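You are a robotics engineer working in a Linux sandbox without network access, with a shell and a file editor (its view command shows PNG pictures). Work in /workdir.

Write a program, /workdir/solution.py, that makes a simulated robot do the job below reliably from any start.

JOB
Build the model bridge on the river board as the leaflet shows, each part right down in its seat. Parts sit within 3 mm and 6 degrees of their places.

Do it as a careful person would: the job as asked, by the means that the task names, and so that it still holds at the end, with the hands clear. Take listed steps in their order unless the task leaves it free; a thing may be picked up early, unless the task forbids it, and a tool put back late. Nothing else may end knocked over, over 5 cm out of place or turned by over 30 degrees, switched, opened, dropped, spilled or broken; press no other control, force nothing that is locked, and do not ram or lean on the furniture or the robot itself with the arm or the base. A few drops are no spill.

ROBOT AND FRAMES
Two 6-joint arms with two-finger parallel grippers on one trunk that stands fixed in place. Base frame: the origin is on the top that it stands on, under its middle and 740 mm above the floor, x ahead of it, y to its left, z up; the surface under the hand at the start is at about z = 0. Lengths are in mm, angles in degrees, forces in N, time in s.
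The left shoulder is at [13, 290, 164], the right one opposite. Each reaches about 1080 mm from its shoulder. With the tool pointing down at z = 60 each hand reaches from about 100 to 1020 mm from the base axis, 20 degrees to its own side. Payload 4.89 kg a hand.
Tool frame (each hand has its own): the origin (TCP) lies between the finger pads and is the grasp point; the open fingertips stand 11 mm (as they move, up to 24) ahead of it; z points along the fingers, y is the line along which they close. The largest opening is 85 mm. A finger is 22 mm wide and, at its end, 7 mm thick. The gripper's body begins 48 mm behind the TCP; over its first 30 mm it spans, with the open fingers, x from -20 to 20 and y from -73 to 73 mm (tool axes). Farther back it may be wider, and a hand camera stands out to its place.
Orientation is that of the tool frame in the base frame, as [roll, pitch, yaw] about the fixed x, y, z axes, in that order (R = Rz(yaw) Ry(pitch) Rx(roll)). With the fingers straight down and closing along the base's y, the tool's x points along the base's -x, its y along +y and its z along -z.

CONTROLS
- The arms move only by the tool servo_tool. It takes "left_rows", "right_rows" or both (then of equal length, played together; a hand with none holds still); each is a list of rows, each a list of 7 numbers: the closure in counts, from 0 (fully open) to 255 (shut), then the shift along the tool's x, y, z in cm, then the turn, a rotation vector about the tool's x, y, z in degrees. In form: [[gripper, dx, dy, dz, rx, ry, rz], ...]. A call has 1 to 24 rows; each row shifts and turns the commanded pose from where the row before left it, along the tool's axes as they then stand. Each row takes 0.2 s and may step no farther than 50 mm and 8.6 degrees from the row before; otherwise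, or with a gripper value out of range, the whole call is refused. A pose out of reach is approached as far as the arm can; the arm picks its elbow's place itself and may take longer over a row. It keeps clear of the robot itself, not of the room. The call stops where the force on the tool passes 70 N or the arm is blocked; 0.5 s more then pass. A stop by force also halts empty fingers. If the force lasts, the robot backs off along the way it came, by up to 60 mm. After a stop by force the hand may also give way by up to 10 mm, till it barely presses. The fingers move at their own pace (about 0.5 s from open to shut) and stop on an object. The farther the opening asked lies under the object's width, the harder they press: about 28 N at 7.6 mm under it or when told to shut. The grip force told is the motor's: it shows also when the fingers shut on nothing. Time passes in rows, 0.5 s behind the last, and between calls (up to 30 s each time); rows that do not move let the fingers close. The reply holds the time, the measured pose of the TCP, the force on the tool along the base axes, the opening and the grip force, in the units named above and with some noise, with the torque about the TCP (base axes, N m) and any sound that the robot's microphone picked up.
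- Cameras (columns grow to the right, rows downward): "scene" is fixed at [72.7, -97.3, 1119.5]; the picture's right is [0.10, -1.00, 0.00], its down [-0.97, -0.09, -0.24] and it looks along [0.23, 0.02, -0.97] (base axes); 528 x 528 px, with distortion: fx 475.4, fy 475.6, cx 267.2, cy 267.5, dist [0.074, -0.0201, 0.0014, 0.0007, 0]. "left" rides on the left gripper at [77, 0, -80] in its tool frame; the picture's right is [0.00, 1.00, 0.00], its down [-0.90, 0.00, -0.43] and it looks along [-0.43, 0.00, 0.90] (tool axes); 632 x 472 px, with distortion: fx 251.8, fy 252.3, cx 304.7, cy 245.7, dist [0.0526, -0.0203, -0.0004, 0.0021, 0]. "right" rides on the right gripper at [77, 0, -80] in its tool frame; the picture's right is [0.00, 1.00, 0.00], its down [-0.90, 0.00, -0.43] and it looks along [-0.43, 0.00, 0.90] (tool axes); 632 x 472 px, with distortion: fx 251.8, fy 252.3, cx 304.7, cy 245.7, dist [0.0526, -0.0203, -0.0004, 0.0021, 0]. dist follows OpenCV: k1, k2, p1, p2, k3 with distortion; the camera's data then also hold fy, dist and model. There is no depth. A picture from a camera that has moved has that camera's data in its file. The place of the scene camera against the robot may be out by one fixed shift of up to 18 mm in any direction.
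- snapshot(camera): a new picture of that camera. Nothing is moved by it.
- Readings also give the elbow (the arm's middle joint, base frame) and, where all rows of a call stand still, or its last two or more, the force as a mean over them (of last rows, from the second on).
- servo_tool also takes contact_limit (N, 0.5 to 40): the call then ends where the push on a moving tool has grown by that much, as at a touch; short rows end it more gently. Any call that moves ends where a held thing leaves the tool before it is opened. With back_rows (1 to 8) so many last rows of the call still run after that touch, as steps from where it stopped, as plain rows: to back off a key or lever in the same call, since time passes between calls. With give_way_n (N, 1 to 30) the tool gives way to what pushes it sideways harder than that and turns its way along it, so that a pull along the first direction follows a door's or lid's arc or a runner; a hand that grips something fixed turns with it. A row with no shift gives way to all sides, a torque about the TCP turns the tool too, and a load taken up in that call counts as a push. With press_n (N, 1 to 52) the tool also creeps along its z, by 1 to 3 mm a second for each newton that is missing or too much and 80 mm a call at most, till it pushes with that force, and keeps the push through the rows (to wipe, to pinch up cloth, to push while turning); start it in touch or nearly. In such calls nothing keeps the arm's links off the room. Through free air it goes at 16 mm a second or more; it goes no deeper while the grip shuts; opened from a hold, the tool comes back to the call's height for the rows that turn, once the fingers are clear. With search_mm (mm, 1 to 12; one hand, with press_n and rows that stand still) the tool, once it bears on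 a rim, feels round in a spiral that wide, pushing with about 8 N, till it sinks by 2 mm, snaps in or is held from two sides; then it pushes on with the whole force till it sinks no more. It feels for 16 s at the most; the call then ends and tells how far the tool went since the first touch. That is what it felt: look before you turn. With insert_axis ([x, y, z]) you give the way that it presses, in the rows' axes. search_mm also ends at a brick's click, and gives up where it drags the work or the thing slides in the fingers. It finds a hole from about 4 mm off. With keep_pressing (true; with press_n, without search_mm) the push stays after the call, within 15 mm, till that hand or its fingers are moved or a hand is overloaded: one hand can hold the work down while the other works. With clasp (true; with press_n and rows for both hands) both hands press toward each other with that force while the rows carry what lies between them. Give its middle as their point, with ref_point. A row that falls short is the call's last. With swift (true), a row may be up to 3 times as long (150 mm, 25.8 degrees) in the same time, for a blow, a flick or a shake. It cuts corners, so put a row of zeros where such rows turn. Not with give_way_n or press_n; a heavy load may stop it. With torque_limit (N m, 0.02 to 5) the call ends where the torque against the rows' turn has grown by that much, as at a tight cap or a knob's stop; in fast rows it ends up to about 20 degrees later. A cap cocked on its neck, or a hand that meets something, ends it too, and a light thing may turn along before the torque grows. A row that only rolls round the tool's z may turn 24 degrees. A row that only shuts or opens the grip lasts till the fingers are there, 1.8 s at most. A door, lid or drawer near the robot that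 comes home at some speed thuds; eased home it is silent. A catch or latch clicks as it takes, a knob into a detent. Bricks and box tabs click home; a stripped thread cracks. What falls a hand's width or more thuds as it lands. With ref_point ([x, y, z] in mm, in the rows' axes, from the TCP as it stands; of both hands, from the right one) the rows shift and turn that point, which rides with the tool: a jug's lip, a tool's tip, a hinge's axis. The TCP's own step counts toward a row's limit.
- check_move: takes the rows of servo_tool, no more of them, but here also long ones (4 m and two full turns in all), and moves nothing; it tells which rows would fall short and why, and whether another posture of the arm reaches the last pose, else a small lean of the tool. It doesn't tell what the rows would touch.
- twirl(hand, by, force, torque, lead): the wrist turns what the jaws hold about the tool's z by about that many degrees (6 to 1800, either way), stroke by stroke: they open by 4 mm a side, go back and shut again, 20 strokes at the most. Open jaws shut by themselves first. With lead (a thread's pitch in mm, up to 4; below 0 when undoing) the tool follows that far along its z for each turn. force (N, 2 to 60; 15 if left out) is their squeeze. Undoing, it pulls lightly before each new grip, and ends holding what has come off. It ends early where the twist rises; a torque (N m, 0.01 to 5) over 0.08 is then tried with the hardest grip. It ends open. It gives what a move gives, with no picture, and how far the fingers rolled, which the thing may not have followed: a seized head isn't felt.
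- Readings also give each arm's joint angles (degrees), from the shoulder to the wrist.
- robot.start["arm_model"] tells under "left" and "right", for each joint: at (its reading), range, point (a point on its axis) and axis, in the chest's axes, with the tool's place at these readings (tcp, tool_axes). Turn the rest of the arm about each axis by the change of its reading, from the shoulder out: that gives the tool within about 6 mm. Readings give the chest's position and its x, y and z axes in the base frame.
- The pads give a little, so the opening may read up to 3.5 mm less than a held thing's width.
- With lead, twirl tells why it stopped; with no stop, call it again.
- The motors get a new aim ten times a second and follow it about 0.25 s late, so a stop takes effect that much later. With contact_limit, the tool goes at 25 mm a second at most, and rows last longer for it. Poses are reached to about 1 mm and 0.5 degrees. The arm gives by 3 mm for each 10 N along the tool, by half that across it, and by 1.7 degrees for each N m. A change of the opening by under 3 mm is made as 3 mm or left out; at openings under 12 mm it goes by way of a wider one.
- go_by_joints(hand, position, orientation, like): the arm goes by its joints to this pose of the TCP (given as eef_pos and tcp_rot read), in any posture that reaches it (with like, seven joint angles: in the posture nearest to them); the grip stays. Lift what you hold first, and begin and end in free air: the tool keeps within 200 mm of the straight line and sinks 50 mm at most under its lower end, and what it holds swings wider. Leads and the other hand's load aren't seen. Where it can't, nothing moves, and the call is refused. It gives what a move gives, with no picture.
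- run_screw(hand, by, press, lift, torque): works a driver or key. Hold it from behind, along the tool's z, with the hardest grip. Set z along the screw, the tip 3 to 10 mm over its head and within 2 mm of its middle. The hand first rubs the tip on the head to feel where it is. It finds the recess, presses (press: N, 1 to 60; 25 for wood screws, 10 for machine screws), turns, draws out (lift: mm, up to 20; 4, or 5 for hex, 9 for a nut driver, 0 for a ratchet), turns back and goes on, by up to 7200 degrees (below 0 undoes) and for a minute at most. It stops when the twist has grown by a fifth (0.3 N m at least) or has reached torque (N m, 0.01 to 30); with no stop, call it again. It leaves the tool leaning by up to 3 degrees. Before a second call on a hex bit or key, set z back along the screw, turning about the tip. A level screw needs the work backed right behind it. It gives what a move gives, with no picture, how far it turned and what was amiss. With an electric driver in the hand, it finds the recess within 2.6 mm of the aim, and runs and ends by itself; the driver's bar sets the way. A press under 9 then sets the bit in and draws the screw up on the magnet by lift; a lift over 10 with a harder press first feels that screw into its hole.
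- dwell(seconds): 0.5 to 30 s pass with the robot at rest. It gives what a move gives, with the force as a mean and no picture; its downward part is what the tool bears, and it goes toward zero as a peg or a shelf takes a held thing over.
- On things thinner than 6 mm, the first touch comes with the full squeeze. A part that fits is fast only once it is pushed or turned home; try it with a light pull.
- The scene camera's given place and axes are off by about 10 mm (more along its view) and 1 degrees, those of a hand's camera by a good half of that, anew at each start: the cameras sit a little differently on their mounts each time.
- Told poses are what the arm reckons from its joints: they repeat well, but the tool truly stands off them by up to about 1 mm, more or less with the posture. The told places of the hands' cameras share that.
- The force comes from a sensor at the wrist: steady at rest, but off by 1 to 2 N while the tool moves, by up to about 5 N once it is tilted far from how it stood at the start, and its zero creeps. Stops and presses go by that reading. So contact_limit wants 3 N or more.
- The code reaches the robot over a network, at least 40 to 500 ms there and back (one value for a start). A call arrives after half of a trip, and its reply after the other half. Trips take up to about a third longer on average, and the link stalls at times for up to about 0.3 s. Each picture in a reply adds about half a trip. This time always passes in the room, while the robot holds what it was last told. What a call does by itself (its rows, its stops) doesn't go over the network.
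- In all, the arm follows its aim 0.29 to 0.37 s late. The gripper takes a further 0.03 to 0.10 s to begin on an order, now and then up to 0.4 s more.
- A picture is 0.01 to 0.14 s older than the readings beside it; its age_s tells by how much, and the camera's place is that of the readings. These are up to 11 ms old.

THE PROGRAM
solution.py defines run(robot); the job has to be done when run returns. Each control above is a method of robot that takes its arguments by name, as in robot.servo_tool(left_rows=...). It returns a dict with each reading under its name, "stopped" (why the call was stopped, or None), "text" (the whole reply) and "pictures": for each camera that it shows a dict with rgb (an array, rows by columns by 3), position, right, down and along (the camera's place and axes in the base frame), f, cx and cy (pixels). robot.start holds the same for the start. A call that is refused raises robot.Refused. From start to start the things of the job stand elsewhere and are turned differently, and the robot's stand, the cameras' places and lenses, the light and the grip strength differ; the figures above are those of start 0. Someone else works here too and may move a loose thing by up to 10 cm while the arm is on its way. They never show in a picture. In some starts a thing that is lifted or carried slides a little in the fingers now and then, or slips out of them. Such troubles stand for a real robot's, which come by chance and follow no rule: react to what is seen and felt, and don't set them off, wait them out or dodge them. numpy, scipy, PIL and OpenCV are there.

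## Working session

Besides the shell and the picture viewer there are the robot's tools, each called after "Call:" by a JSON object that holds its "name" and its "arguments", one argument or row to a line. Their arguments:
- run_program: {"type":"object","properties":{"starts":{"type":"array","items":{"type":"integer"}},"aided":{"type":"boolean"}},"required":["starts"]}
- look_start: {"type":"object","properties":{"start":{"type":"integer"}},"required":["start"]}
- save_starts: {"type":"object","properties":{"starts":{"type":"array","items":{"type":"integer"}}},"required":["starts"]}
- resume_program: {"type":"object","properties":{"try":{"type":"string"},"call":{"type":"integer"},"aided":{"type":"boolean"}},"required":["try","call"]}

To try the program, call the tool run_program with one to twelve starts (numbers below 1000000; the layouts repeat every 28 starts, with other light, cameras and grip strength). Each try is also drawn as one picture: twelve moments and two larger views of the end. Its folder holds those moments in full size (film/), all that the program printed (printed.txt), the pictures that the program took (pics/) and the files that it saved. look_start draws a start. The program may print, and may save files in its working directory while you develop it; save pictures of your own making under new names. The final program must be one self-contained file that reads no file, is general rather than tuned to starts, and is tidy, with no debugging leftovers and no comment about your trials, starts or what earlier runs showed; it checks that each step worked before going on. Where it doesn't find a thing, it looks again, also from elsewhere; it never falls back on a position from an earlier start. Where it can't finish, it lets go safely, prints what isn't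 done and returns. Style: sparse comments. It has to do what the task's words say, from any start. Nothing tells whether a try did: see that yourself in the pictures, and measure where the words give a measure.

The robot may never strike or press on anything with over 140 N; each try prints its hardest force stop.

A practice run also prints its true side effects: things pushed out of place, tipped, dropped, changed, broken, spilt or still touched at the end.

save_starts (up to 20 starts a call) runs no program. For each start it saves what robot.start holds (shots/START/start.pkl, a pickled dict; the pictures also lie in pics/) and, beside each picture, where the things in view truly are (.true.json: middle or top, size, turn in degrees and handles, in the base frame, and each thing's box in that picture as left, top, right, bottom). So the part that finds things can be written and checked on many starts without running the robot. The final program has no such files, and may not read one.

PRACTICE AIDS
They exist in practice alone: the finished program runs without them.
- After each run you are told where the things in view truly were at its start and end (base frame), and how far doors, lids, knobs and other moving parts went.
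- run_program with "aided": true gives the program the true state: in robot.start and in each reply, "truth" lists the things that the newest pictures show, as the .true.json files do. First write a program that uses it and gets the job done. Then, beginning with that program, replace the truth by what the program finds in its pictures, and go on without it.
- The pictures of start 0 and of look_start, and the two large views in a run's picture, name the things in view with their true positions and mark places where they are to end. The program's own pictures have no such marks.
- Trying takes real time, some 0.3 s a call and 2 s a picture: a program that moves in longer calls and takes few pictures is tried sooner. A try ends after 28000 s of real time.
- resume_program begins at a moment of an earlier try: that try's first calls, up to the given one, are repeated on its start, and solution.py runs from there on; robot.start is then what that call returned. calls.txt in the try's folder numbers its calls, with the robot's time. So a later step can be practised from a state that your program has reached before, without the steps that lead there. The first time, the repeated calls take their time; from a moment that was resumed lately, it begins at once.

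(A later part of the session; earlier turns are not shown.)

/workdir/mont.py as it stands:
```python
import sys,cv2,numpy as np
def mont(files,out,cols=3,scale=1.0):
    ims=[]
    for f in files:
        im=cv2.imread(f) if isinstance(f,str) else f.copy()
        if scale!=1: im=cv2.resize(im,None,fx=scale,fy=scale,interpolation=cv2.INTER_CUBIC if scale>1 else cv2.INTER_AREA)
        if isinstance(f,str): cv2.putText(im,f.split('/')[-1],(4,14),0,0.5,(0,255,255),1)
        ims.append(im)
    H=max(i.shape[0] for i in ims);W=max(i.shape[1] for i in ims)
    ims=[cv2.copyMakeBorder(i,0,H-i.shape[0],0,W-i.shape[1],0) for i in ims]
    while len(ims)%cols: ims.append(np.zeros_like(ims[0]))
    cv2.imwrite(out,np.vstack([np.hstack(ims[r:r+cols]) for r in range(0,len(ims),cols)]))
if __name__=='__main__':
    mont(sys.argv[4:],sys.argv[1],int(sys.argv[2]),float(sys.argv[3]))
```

View /workdir/v/m.png

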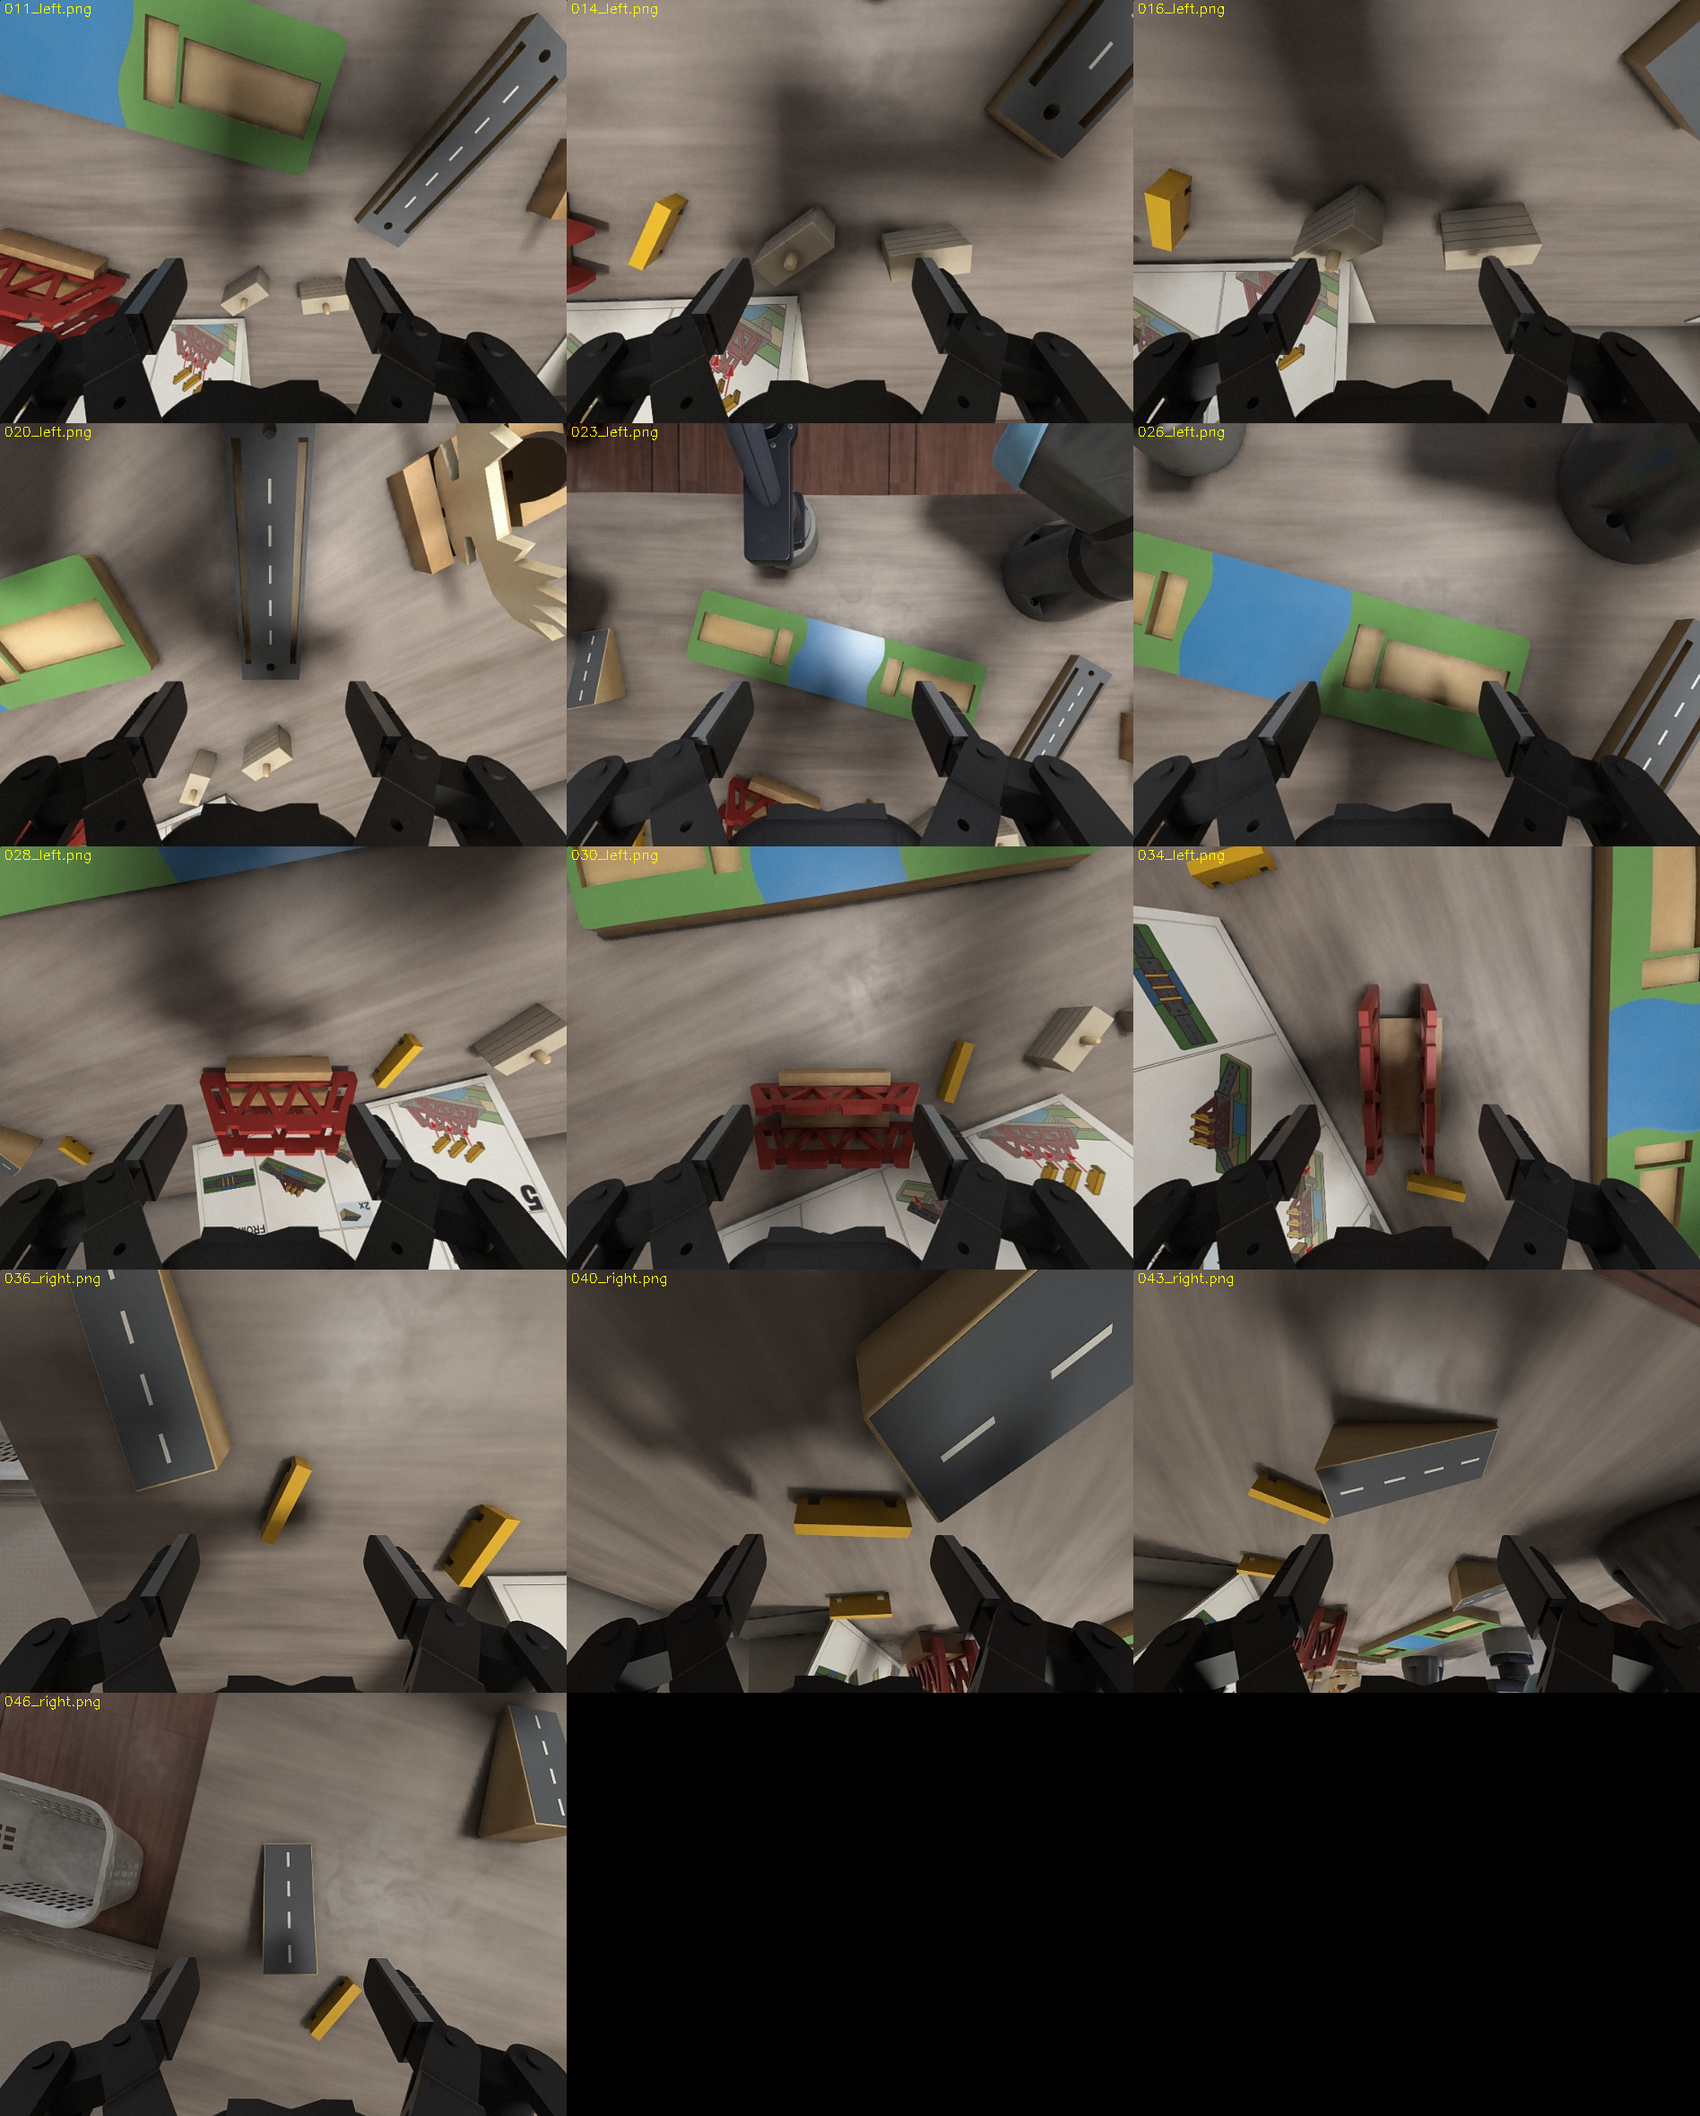

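```bash
cd /workdir; python3 -c "
import cv2,numpy as np
from mont import mont
P='runs/003_start0/pics/'
def c(n,x,y,w=200,h=150,s=4.5):
    im=cv2.imread(P+n+'.png')[y:y+h,x:x+w].astype(float)
    im=(255*(im/255)**0.7).astype(np.uint8)
    return cv2.resize(im,None,fx=s,fy=s,interpolation=cv2.INTER_CUBIC)
mont([c('028_left',210,215),c('034_left',210,140),c('040_right',220,200),c('014_left',432,40),c('028_left',432,140),c('026_left',220,190)],'v/m.png',2)
"
```

```text
(no output)
```

View /workdir/v/m.png

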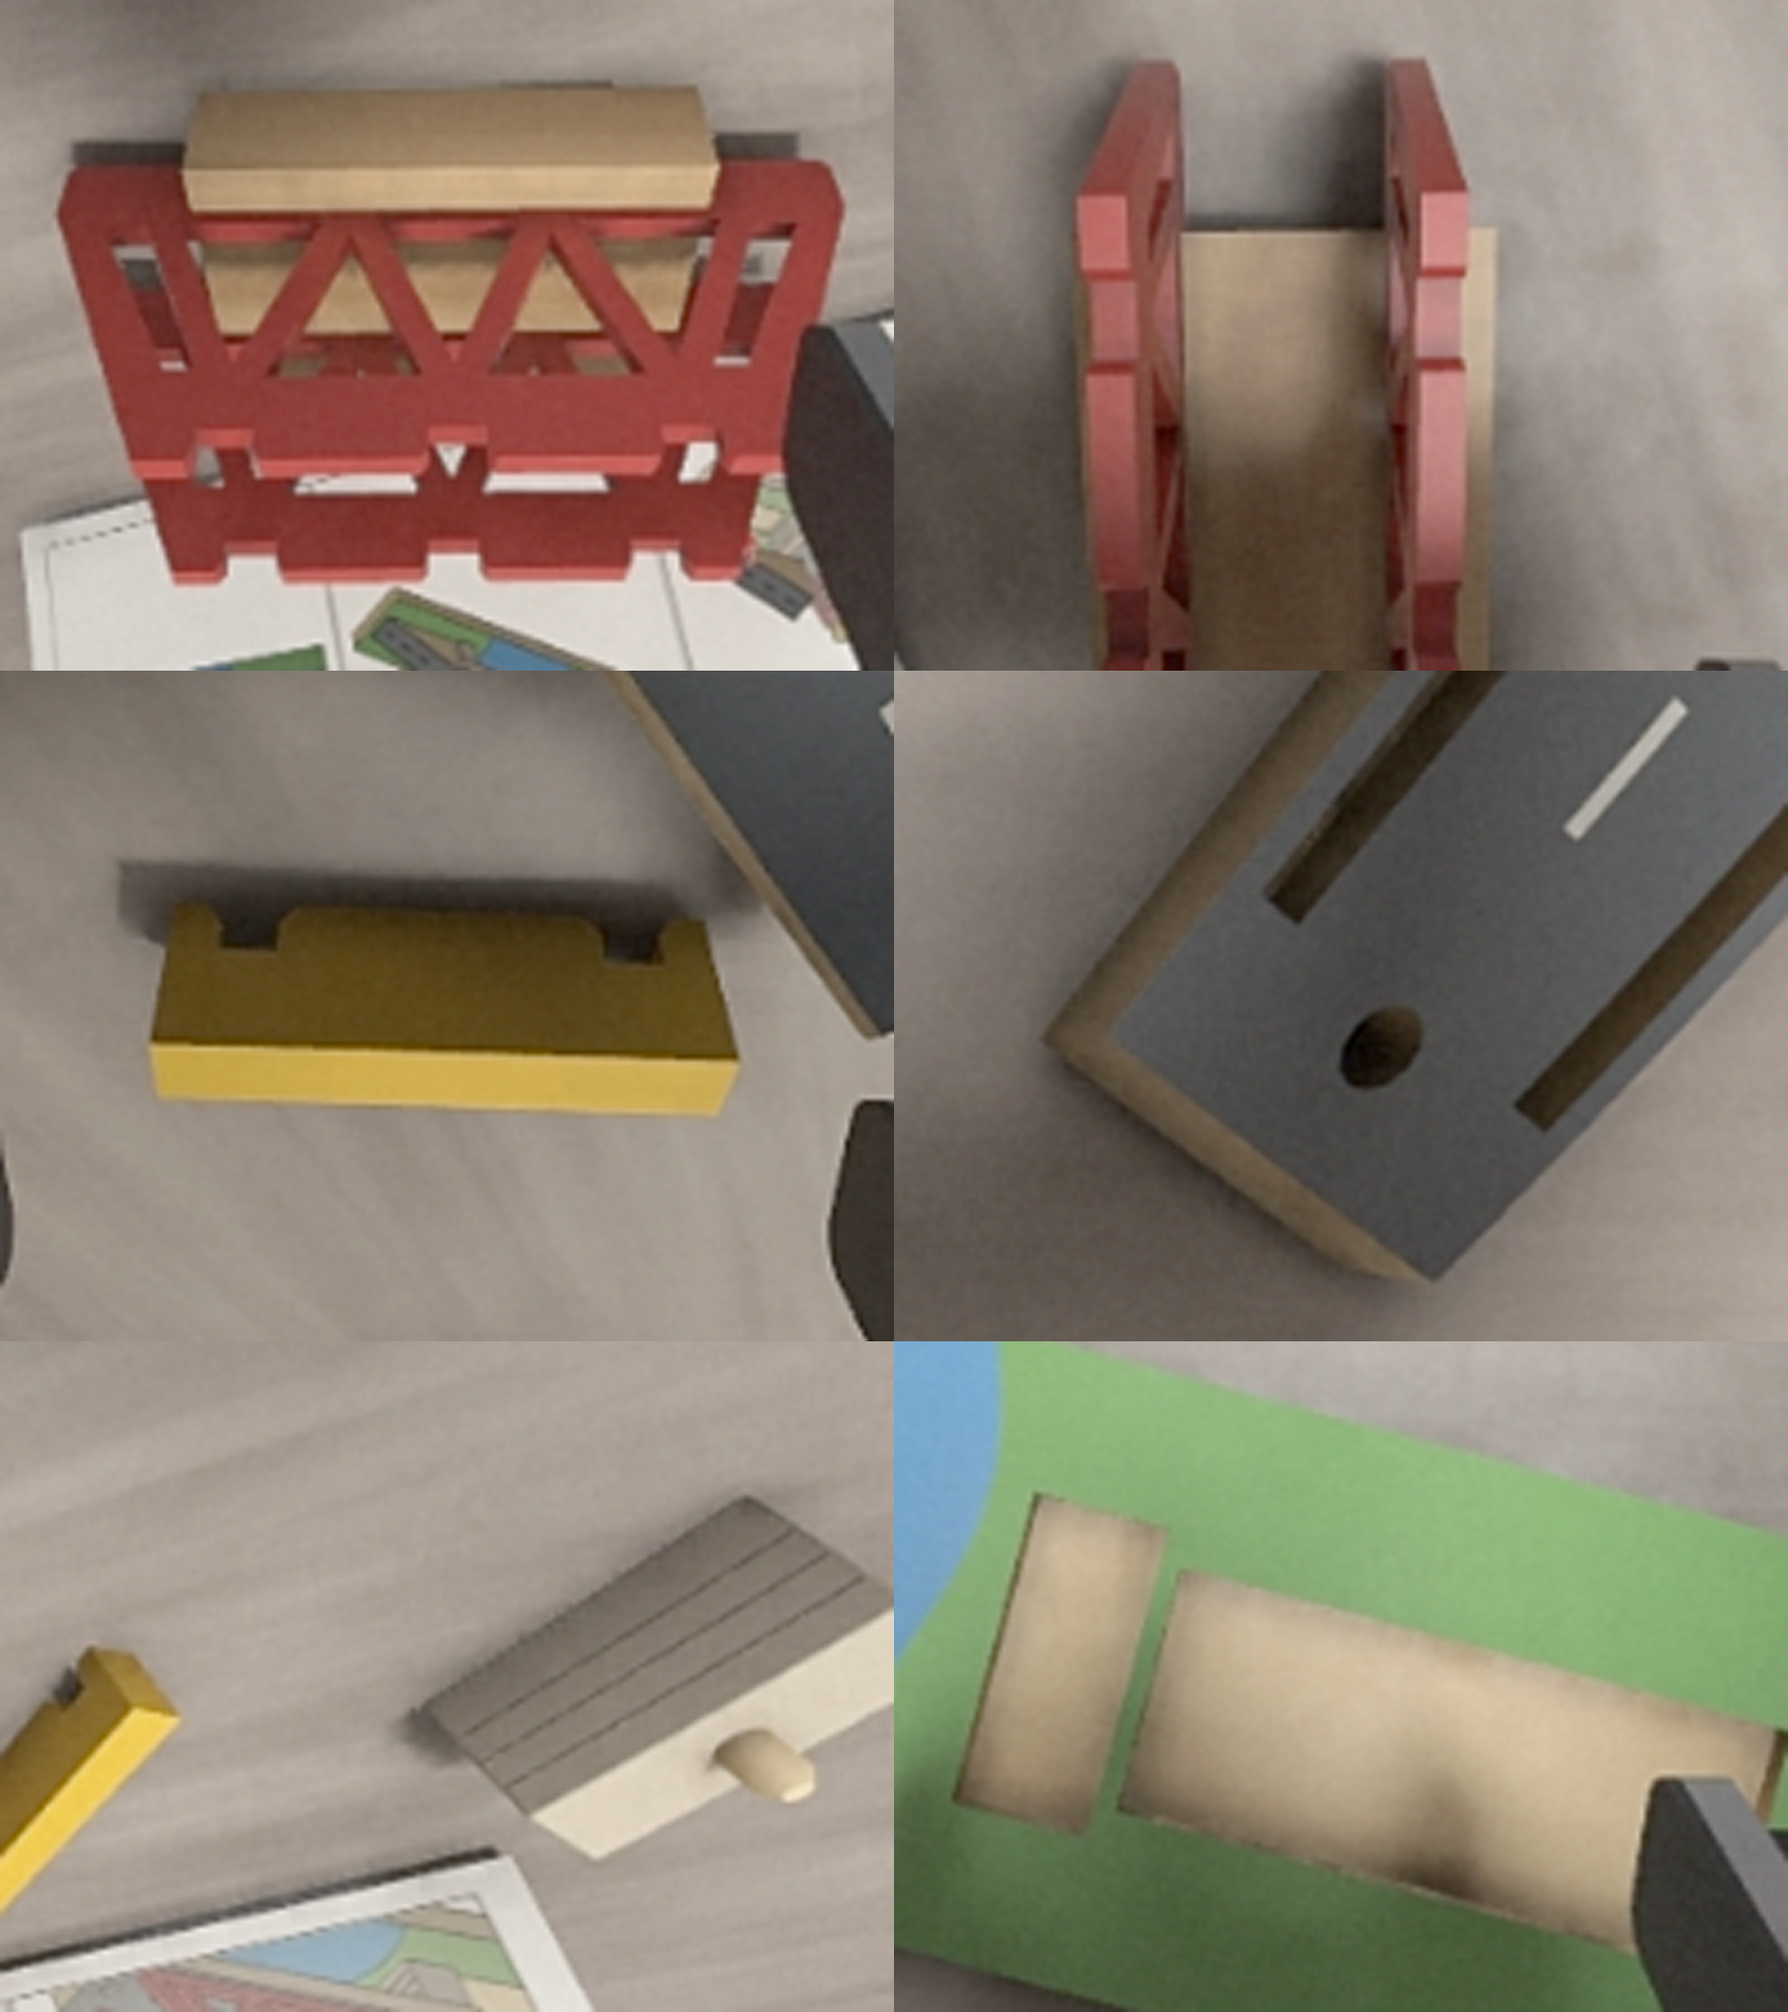

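```bash
cd /workdir; cat > dev.py <<'EOF'
import pickle,json,cv2,numpy as np
from mont import mont
np.set_printoptions(precision=2,suppress=True,linewidth=160)
def start(i): return pickle.load(open(f'/workdir/shots/{i}/start.pkl','rb'))
def truth(i):
    T={}
    for c in ('scene','left','right'):
        for t in json.load(open(f'/workdir/shots/{i}/pics/000_{c}.true.json'))['things']:
            T[(t['name'],tuple(t['centre']))]=t
    return list(T.values())
def proj(p,P):
    R=np.array([p['right'],p['down'],p['along']]);Q=(np.array(P,float).reshape(-1,3)-p['position'])@R.T
    K=np.array([[p['f'],0,p['cx']],[0,p['fy'],p['cy']],[0,0,1]])
    return cv2.projectPoints(Q,np.zeros(3),np.zeros(3),K,np.array(p['dist']))[0].reshape(-1,2)
EOF
python3 -c "
from dev import *
out=[]
for i in (2,11,21,20,26,5):
    p=start(i)['pictures']['scene'];im=cv2.resize(p['rgb'][:,:,::-1],None,fx=1.25,fy=1.25,interpolation=cv2.INTER_CUBIC)
    for z in range(0,700,100):
        for x in range(-300,101,100):
            u=proj(p,[x,0,z])[0]*1.25
            if np.abs(u).max()<2000:
                cv2.circle(im,tuple(int(a) for a in u),2,(0,0,255) if x==0 else (0,255,0),-1);cv2.putText(im,f'{x//100},{z//100}',tuple(int(a)+2 for a in u),0,0.35,(0,255,255))
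    out.append(im)
mont(out,'v/m.png',3)
"
```

```text
(no output)
```

View /workdir/v/m.png

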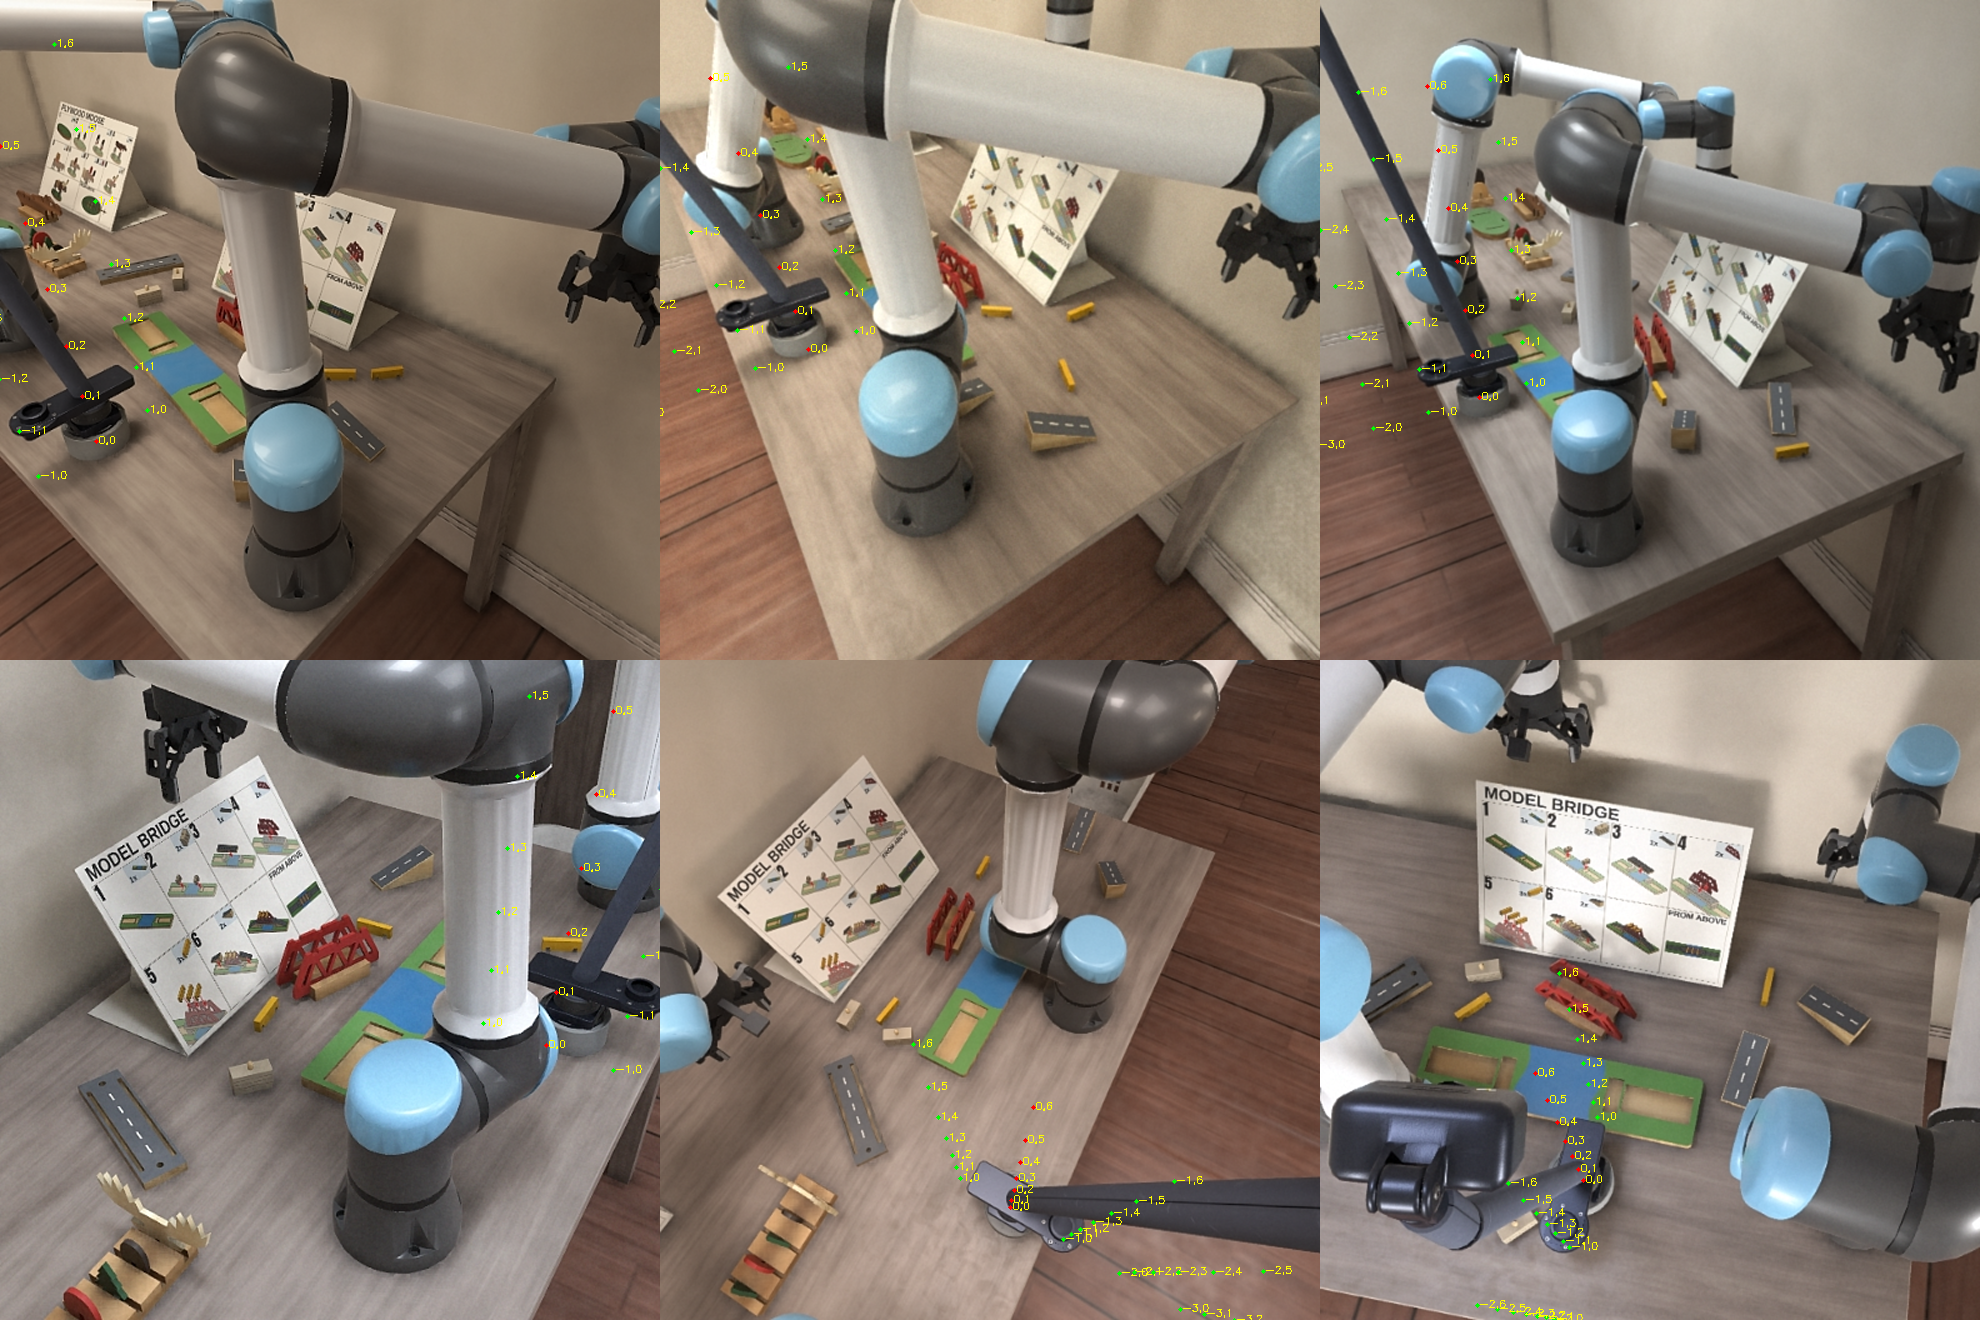

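```bash
mkdir -p /workdir/src; cd /workdir; cat > src/a_geom.py <<'EOF'
"""Builds the model bridge: finds the parts with the hand cameras and seats them in the leaflet's order."""
import itertools

import cv2
import numpy as np
from scipy import ndimage
from scipy.spatial import ConvexHull
from scipy.spatial.transform import Rotation

HANDS = ("left", "right")
OTHER = {"left": "right", "right": "left"}
UP = np.array([0.0, 0.0, 1.0])
FINGERS_DOWN = np.diag([-1.0, 1.0, -1.0, 1.0])


# ---------------------------------------------------------------- poses

def pose(x=0.0, y=0.0, z=0.0, yaw=0.0, pitch=0.0, roll=0.0):
    T = np.eye(4)
    T[:3, :3] = Rotation.from_euler("xyz", [roll, pitch, yaw], degrees=True).as_matrix()
    T[:3, 3] = x, y, z
    return T


def tool(x, y, z, yaw=0.0, tilt=0.0):
    """Fingers down, the camera behind the heading yaw; tilt leans the hand about its closing line."""
    return pose(x, y, z, yaw) @ FINGERS_DOWN @ pose(pitch=tilt)


def twist(v):
    """Pose from a shift (mm) and a rotation vector (degrees)."""
    T = np.eye(4)
    T[:3, :3] = cv2.Rodrigues(np.radians(np.asarray(v[3:6], float)))[0]
    T[:3, 3] = v[:3]
    return T


def untwist(T):
    return np.r_[T[:3, 3], Rotation.from_matrix(T[:3, :3]).as_rotvec(degrees=True)]


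def inv(T):
    out = np.eye(4)
    out[:3, :3] = T[:3, :3].T
    out[:3, 3] = -T[:3, :3].T @ T[:3, 3]
    return out


def apply(T, points):
    return np.asarray(points) @ T[:3, :3].T + T[:3, 3]


def shifted(T, by):
    out = T.copy()
    out[:3, 3] += by
    return out


def raised(T, dz):
    return shifted(T, dz * UP)


def heading(T):
    return np.degrees(np.arctan2(T[1, 0], T[0, 0]))


def lean(T):
    return np.degrees(np.arccos(np.clip(T[2, 2], -1, 1)))


def wrap(angle, period=360.0):
    return (angle + period / 2) % period - period / 2


def unit(v):
    return v / np.maximum(np.linalg.norm(v, axis=-1, keepdims=True), 1e-9)


def dot(a, b):
    return np.einsum("...i,...i->...", a, b)


def box_points(xs, ys, zs):
    return np.array(list(itertools.product(xs, ys, zs)), float)


class Solid:
    """Convex hull of some points."""

    def __init__(self, points):
        hull = ConvexHull(points)
        self.points = np.asarray(points, float)[hull.vertices]
        self.planes = np.unique(hull.equations.round(5), axis=0)

    def moved(self, T):
        out = object.__new__(Solid)
        out.points = apply(T, self.points)
        normals = self.planes[:, :3] @ T[:3, :3].T
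        out.planes = np.c_[normals, self.planes[:, 3] - normals @ T[:3, 3]]
        return out

    def distance(self, points):
        return (points @ self.planes[:, :3].T + self.planes[:, 3]).max(-1)

    def hides(self, eye, points, grow=0.0):
        """Whether the line of sight from eye to each point passes through the solid."""
        at_eye = self.planes[:, :3] @ eye + self.planes[:, 3] - grow
        rate = (points - eye) @ self.planes[:, :3].T
        t = -at_eye / np.where(np.abs(rate) < 1e-9, 1e-9, rate)
        entering = rate < -1e-9
        return np.where(entering, t, 0).max(1).clip(0) < np.where(entering, 1, t).min(1).clip(None, 1)
EOF
cat > src/b_arm.py <<'EOF'
# ---------------------------------------------------------------- the robot's own shape

SHOULDER = {"left": np.array([60.0, 420.0, 164.0]), "right": np.array([60.0, -420.0, 164.0])}
SIDE = {"left": -1.0, "right": 1.0}
UPPER, FOREARM, WRIST_OFFSET, WRIST_LINK, TOOL_LENGTH = 425.0, 392.0, 134.0, 100.0, 242.0
LINK_RADII = np.array([64, 60, 50, 55, 38, 40, 40, 40, 40, 24, 20], float)
LINK_PAIRS = [(i, j) for i in (0, 1, 2) for j in range(5, 11)] + [(4, j) for j in range(7, 11)]
MAST = (np.array([[0, 0, 0], [-105, 0, 110], [-5, 0, 110]], float),
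        np.array([[0, 0, 20], [55, 0, 110], [-190, 0, 950]], float), np.array([52.0, 27.0, 22.0]))


def segment_gap(a0, a1, b0, b1):
    u, v, w = a1 - a0, b1 - b0, a0 - b0
    a, b, c, d, e = dot(u, u) + 1e-9, dot(u, v), dot(v, v) + 1e-9, dot(u, w), dot(v, w)
    s = np.clip((b * e - c * d) / np.maximum(a * c - b * b, 1e-9), 0, 1)
    t = np.clip((b * s + e) / c, 0, 1)
    s = np.clip((b * t - d) / a, 0, 1)
    return np.linalg.norm(w + s[..., None] * u - t[..., None] * v, axis=-1)


class Posture:
    """Elbow-up inverse kinematics for a batch of tool poses, with the links as capsules."""

    def __init__(self, hand, poses):
        T = np.asarray(poses).reshape(-1, 4, 4)
        base, side = SHOULDER[hand], SIDE[hand]
        tx, ty, tz, tcp = (T[:, :3, i] for i in range(4))
        wrist = tcp - TOOL_LENGTH * tz
        d = wrist - base
        span = np.hypot(d[:, 0], d[:, 1])
        pan = np.arctan2(d[:, 1], d[:, 0]) - side * np.arcsin(np.clip(WRIST_OFFSET / span, 0, 1))
        out = np.c_[np.cos(pan), np.sin(pan), 0 * pan]
        left = np.cross(UP, out)
        aside = side * left
        link = unit(np.cross(tz, left))
        knuckle = wrist - WRIST_LINK * link - WRIST_OFFSET * aside
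        r, h = dot(knuckle - base, out), knuckle[:, 2] - base[2]
        bend = np.arccos(np.clip((r * r + h * h - UPPER ** 2 - FOREARM ** 2) / (2 * UPPER * FOREARM), -1, 1))
        lift = np.arctan2(r, h) - np.arctan2(FOREARM * np.sin(bend), UPPER + FOREARM * np.cos(bend))
        upper = np.sin(lift)[:, None] * out + np.cos(lift)[:, None] * UP
        elbow = base + UPPER * upper
        self.pan, self.lift, self.bend = np.degrees([pan, lift, bend])
        self.roll = np.degrees(np.arctan2(dot(np.cross(link, tx), tz), -dot(link, tx)))
        self.within = ((span > WRIST_OFFSET + 25) & (np.abs(self.pan) < 165) & (self.lift > -90) & (self.lift < 108)
                       & (self.bend > 9) & (self.bend < 162) & (np.abs(self.roll) < 171))
        ends = [(base * [1, 1, 0] + 0 * d, base + 20 * UP + 0 * d),
                (base + 38 * aside, base + 158 * aside),
                (base + 138 * aside, base + 138 * aside + 400 * upper),
                (elbow + 27 * aside, elbow + 147 * aside),
                (elbow + 7 * aside, knuckle + 7 * aside),
                (knuckle - 13 * aside, knuckle + 127 * aside),
                (wrist - 110 * link, wrist + 10 * link),
                (wrist - 20 * tz, wrist + 60 * tz),
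                (wrist + 60 * tz, tcp - 85 * tz),
                (tcp - 35 * tz - 48 * ty, tcp - 35 * tz + 48 * ty),
                (tcp - 100 * tz + 40 * tx, tcp - 92 * tz + 82 * tx)]
        self.a, self.b = (np.stack(e, 1) for e in zip(*ends))

    def own_gaps(self):
        i, j = np.array(LINK_PAIRS).T
        return segment_gap(self.a[:, i], self.b[:, i], self.a[:, j], self.b[:, j]) - LINK_RADII[i] - LINK_RADII[j]

    def gap_to(self, a, b, radii):
        gaps = segment_gap(self.a[:, :, None], self.b[:, :, None], a, b) - LINK_RADII[:, None] - radii
        return gaps.min((1, 2))

    def gap_to_arm(self, other):
        return self.gap_to(other.a[0], other.b[0], LINK_RADII)
EOF
cat > t_reach.py <<'EOF'
import pickle,re
def leg(A,B,g=0):
    return [g,*map(float,untwist(inv(A)@B)*[.1,.1,.1,1,1,1])]
def cur(r,h):
    a=r[h+'_tcp_rot']; return pose(*r[h+'_eef_pos'],a[2],a[1],a[0])
def run(robot):
    rng=np.random.default_rng(0); r=robot.start
    A=cur(r,'left'); p=Posture('left',A); print(p.pan,p.lift,p.bend,p.roll)
    p=Posture('right',cur(r,'right')); print(p.pan,p.lift,p.bend,p.roll)
    log=[]
    for k in range(260):
        h='left'; A=cur(r,h)
        th=rng.uniform(-80,30); z=rng.choice([20,50,80,130,200]); yaw=th+rng.uniform(-140,140); tilt=rng.choice([0,0,0,-30,-15,15,30])
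        u=np.array([np.cos(np.radians(th)),np.sin(np.radians(th))])
        if k<200:
            S=tool(*(SHOULDER[h][:2]+400*u),z,yaw,tilt); B=tool(*(SHOULDER[h][:2]+120*u),z,yaw,tilt)
        else:
            th=rng.uniform(0,2*np.pi); c=np.array([rng.uniform(-100,60),0]); S=tool(c[0]+rng.uniform(0,100),200,z,rng.uniform(-200,30),tilt); B=S.copy(); B[:2,3]=c
        y0=heading(S@FINGERS_DOWN) if k>=200 else yaw
        if k>=200 and y0>60: y0-=360
        M=tool(400,150,300,y0/2); M2=raised(S,100)
        rows=[leg(A,M),leg(M,M2),leg(M2,S)]
        n=20; pts=[shifted(S,(B[:3,3]-S[:3,3])*i/n) for i in range(n+1)]
        rows+=[leg(a,b) for a,b in zip(pts,pts[1:])]
        try: t=robot.check_move(left_rows=rows)['text']
        except robot.Refused as e: t='refused '+str(e)
        log.append((pts,t))
        if k%40==0: print(t)
    pickle.dump(log,open('log.pkl','wb'))
EOF
cat src/a_geom.py src/b_arm.py t_reach.py > solution.py
```

```text
(no output)
```

Call:
{"name": "run_program", "arguments": {
  "starts": [0]
}}

```text
start 0: the program ran to its end; ended at 38 s after 260 calls; force stops 0; side effects: none; picture: runs/004_start0/film.png
truly, at the start (base frame, mm): river board middle [198.0, 80.0, 10.0], turned 75.0 degrees; bridge pier middle [454.0, 220.0, 23.0], turned -143.0 degrees; road ramp middle [203.0, -286.0, 24.0], turned 10.0 degrees; bridge pier middle [461.0, 317.0, 23.0], turned -171.0 degrees; road ramp middle [366.0, -448.0, 24.0], turned 16.0 degrees; road deck middle [290.0, 425.0, 7.0], turned -31.0 degrees; bridge truss middle [410.0, -4.0, 48.0], turned -113.0 degrees; bridge truss middle [451.0, -21.0, 48.0], turned -113.0 degrees; cross beam middle [445.0, 116.0, 10.0], turned -127.0 degrees; cross beam middle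 [450.0, -378.0, 10.0], turned -112.0 degrees; cross beam middle [488.0, -232.0, 10.0], turned -99.0 degrees; leaflet middle [615.0, 6.0, 133.0], turned -89.0 degrees; truss holder middle [430.0, -13.0, 13.0], turned -113.0 degrees
truly, at the end (base frame, mm): river board middle [198.0, 80.0, 10.0], turned 75.0 degrees; bridge pier middle [454.0, 220.0, 23.0], turned -143.0 degrees; road ramp middle [203.0, -286.0, 24.0], turned 10.0 degrees; bridge pier middle [461.0, 317.0, 23.0], turned -171.0 degrees; road ramp middle [366.0, -448.0, 24.0], turned 16.0 degrees; road deck middle [290.0, 425.0, 7.0], turned -31.0 degrees; bridge truss middle [410.0, -4.0, 48.0], turned -113.0 degrees; bridge truss middle [451.0, -21.0, 48.0], turned -113.0 degrees; cross beam middle [445.0, 116.0, 10.0], turned -127.0 degrees; cross beam middle [450.0, -378.0, 10.0], turned -112.0 degrees; cross beam middle [488.0, -232.0, 10.0], turned -99.0 degrees; leaflet middle [615.0, 6.0, 133.0], turned -89.0 degrees; truss holder middle [430.0, -13.0, 13.0], turned -113.0 degrees
[-19.83899422] [10.96396162] [83.76868211] [19.93899422]
[-19.88319255] [-12.48388069] [111.29589332] [19.98319255]
left hand would fall short: row 18, 19, 20, 21, 22, 23 (row 18: the arm would meet the robot's body; short by 7.0 mm and 0.0 degrees; no clear posture reaches the last pose from here)
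left hand would fall short: row 22, 23 (row 22: the arm would meet the robot's body; short by 15.0 mm and 0.0 degrees; no clear posture reaches the last pose from here)
left hand would fall short: row 17, 18, 19, 20, 21, 22, 23 (row 17: the arm would meet the robot's body; short by 8.0 mm and 0.0 degrees; no clear posture reaches the last pose from here)
left hand would fall short: row 10, 11, 12, 13, 14, 15, 16, 17, 18, 19, 20, 21, 22, 23 (row 10: the arm would meet the robot's body; short by 10.0 mm and 0.0 degrees; no clear posture reaches the last pose from here)
left hand would fall short: row 17, 18, 19, 20, 21, 22, 23 (row 17: the arm would meet the robot's body; short by 4.0 mm and 0.0 degrees; no clear posture reaches the last pose from here; it does with the tool turned by [29.0, 7.0, 5.0] degrees about the base axes)
left hand would fall short: row 3, 14, 15, 16, 17, 18, 19, 20, 21, 22, 23 (row 3: the arm would meet the robot's body; short by 11.0 mm and 0.0 degrees; no clear posture reaches the last pose from here)
left hand would fall short: row 20, 21, 22, 23 (row 20: the arm would meet the robot's body; short by 4.0 mm and 0.0 degrees; no clear posture reaches the last pose from here)
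```

```bash
cd /workdir; cat > an_reach.py <<'EOF'
exec(open('src/a_geom.py').read()); exec(open('src/b_arm.py').read())
import pickle,re,collections
np.set_printoptions(precision=0,suppress=True,linewidth=160)
log=pickle.load(open('runs/004_start0/log.pkl','rb'))
res=collections.defaultdict(list)
for k,(pts,t) in enumerate(log):
    m=re.search(r'short: row ([\d, ]+) \(row \d+: ([^;]*); short by ([\d.]+) mm and ([\d.]+)',t)
    if not m: print(k,t[:100]); continue
    rows=[int(x) for x in m[1].split(',')]
    if rows[0]<=3: continue
    i=rows[0]-3; d=unit(pts[0][:3,3]-pts[-1][:3,3]); T=shifted(pts[i],d*float(m[3]))
    p=Posture('left',T); g=p.own_gaps()[0]; gm=p.gap_to(*MAST)[0]
    if k<200: key=(m[2],LINK_PAIRS[g.argmin()]); val=g.min()
    else:
        G=(segment_gap(p.a[:, :, None], p.b[:, :, None], MAST[0], MAST[1]) - LINK_RADII[:, None] - MAST[2])[0]
        key=(m[2],'mast',tuple(int(a) for a in np.unravel_index(G.argmin(),G.shape))); val=gm
    res[key].append((val,p.bend[0],np.linalg.norm(T[:2,3]-SHOULDER['left'][:2]),T[2,3],p.roll[0]))
for k,v in res.items():
    v=np.array(v); print(k,len(v),'gap',np.sort(v[:,0])); 
    if len(v)<12 and k[1]!='mast': print(v.T[1:])
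EOF
python3 an_reach.py
```

```text
218 every row is in reach
("the arm would meet the robot's body", (0, 5)) 76 gap [32. 33. 33. 33. 33. 33. 33. 33. 33. 33. 33. 33. 33. 33. 33. 33. 33. 34. 34. 34. 34. 34. 34. 34. 34. 34. 34. 34. 34. 34. 34. 34. 34. 34. 34. 34. 34. 34. 34.
 35. 35. 35. 35. 35. 35. 35. 35. 35. 35. 35. 36. 36. 36. 36. 37. 37. 37. 37. 37. 37. 37. 37. 37. 37. 38. 38. 38. 38. 38. 38. 38. 38. 38. 39. 41. 41.]
("the arm would meet the robot's body", (1, 9)) 70 gap [ 8. 12. 13. 13. 13. 13. 14. 15. 15. 15. 15. 16. 16. 17. 17. 20. 21. 21. 22. 22. 22. 23. 24. 25. 26. 26. 26. 28. 28. 28. 30. 30. 30. 30. 30. 31. 31. 31. 31.
 31. 31. 31. 32. 32. 32. 32. 33. 33. 34. 34. 34. 36. 36. 36. 36. 37. 39. 39. 40. 40. 40. 41. 41. 41. 43. 44. 45. 45. 46. 49.]
("the arm would meet the robot's body", (1, 10)) 38 gap [-2.  2.  7.  9. 10. 11. 11. 13. 13. 13. 13. 13. 13. 15. 15. 15. 15. 15. 15. 16. 16. 16. 17. 17. 18. 18. 20. 21. 22. 22. 22. 24. 25. 32. 32. 33. 33. 34.]
("the arm would meet the robot's body", (2, 6)) 4 gap [37. 38. 40. 42.]
[[ 160.  159.  159.  159.]
 [ 286.  334.  307.  235.]
 [  20.   20.   20.   20.]
 [  65. -141. -125.   90.]]
('joint 6 at its end (1 is at the shoulder)', (1, 9)) 3 gap [49. 54. 70.]
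[[ 146.  146.  140.]
 [ 198.  188.  181.]
 [ 200.  130.  200.]
 [-177. -176. -176.]]
("the arm would meet the robot's body", (0, 9)) 5 gap [22. 23. 24. 32. 44.]
[[ 157.  149.  157.  155.  157.]
 [ 149.  150.  161.  158.  152.]
 [  50.  200.  130.  130.   80.]
 [ 123. -116.   73.   86.  -71.]]
('joint 6 at its end (1 is at the shoulder)', (4, 7)) 1 gap [84.]
[[ 139.]
 [ 226.]
 [ 200.]
 [-176.]]
("the arm would meet the robot's body", (1, 8)) 2 gap [34. 43.]
[[ 157.  155.]
 [ 197.  208.]
 [  50.   50.]
 [-159. -157.]]
("the arm can't take that pose from this posture", (1, 9)) 1 gap [31.]
[[ 150.]
 [ 164.]
 [ 200.]
 [-171.]]
("the arm would meet the robot's body", 'mast', (8, 2)) 4 gap [-6.  3. 10. 12.]
("the arm would meet the robot's body", 'mast', (6, 2)) 7 gap [-13. -12. -10.  -9.  -9.  -5.  -1.]
("the arm would meet the robot's body", 'mast', (9, 1)) 11 gap [-46. -45. -31. -25. -16. -10.  -7.  -5.  -1.   4.   4.]
("the arm would meet the robot's body", 'mast', (9, 2)) 13 gap [-9. -4. -3. -3. -1.  1.  1.  2.  2.  2.  3.  6. 10.]
("the arm would meet the robot's body", 'mast', (9, 0)) 3 gap [ 5. 11. 13.]
("the arm would meet the robot's body", 'mast', (7, 2)) 1 gap [-4.]
("the arm would meet the robot's body", 'mast', (8, 1)) 1 gap [-16.]
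```

```bash
cd /workdir; cat > an_reach2.py <<'EOF'
exec(open('src/a_geom.py').read()); exec(open('src/b_arm.py').read())
import pickle,re,collections
from scipy.optimize import least_squares
np.set_printoptions(precision=0,suppress=True,linewidth=160)
log=pickle.load(open('runs/004_start0/log.pkl','rb'))
Ts=[];Tm=[]
for k,(pts,t) in enumerate(log):
    m=re.search(r'short: row ([\d, ]+) \(row \d+: ([^;]*); short by ([\d.]+) mm and ([\d.]+)',t)
    if not m or 'body' not in m[2]: continue
    rows=[int(x) for x in m[1].split(',')]
    if rows[0]<=3: continue
    i=rows[0]-3; d=unit(pts[0][:3,3]-pts[-1][:3,3]); (Ts if k<200 else Tm).append(shifted(pts[i],d*float(m[3])))
Ts=np.array(Ts);p=Posture('left',Ts)
tx,ty,tz,tcp=(Ts[:,:3,i] for i in range(4)); base=SHOULDER['left']; aside=unit(p.b[:,1]-p.a[:,1])
def gaps(x):
    a=p.a.copy();b=p.b.copy();R=LINK_RADII.copy()
    a[:,9]=tcp-x[0]*tz-x[1]*ty;b[:,9]=tcp-x[0]*tz+x[1]*ty;R[9]=x[2]
    a[:,10]=tcp-x[3]*tz+x[4]*tx;b[:,10]=tcp-x[5]*tz+x[6]*tx;R[10]=x[7]
    b[:,1]=base+x[8]*aside;R[1]=x[9];R[8]=x[10]; b[:,8]=tcp-x[11]*tz;R[2]=x[12]
    i,j=np.array(LINK_PAIRS).T
    return segment_gap(a[:,i],b[:,i],a[:,j],b[:,j])-R[i]-R[j]-35
x0=np.array([35,48,24,100,40,92,82,20,158,60,40,85,50.])
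rng=np.random.default_rng(0);best=None
for t in range(25):
    s=least_squares(lambda x:np.r_[gaps(x).min(1),(x-x0)*.1],x0+rng.normal(0,12,13),loss='soft_l1',f_scale=3)
    if best is None or s.cost<best.cost: best=s
g=gaps(best.x);print(best.x,best.cost,np.percentile(g.min(1),[0,5,25,50,75,95,100]));print(collections.Counter(LINK_PAIRS[i] for i in g.argmin(1)))
EOF
python3 an_reach2.py
```

```text
[  9.   3.  34. 119.   3. 251.   2.  86. 145.  25.  48.  89.  32.] 754.4191120697908 [-15.  -8.  -2.  -0.   2.   3.   5.]
Counter({(4, 10): 126, (0, 5): 49, (2, 10): 13, (2, 9): 4, (0, 10): 2, (0, 9): 1})
```

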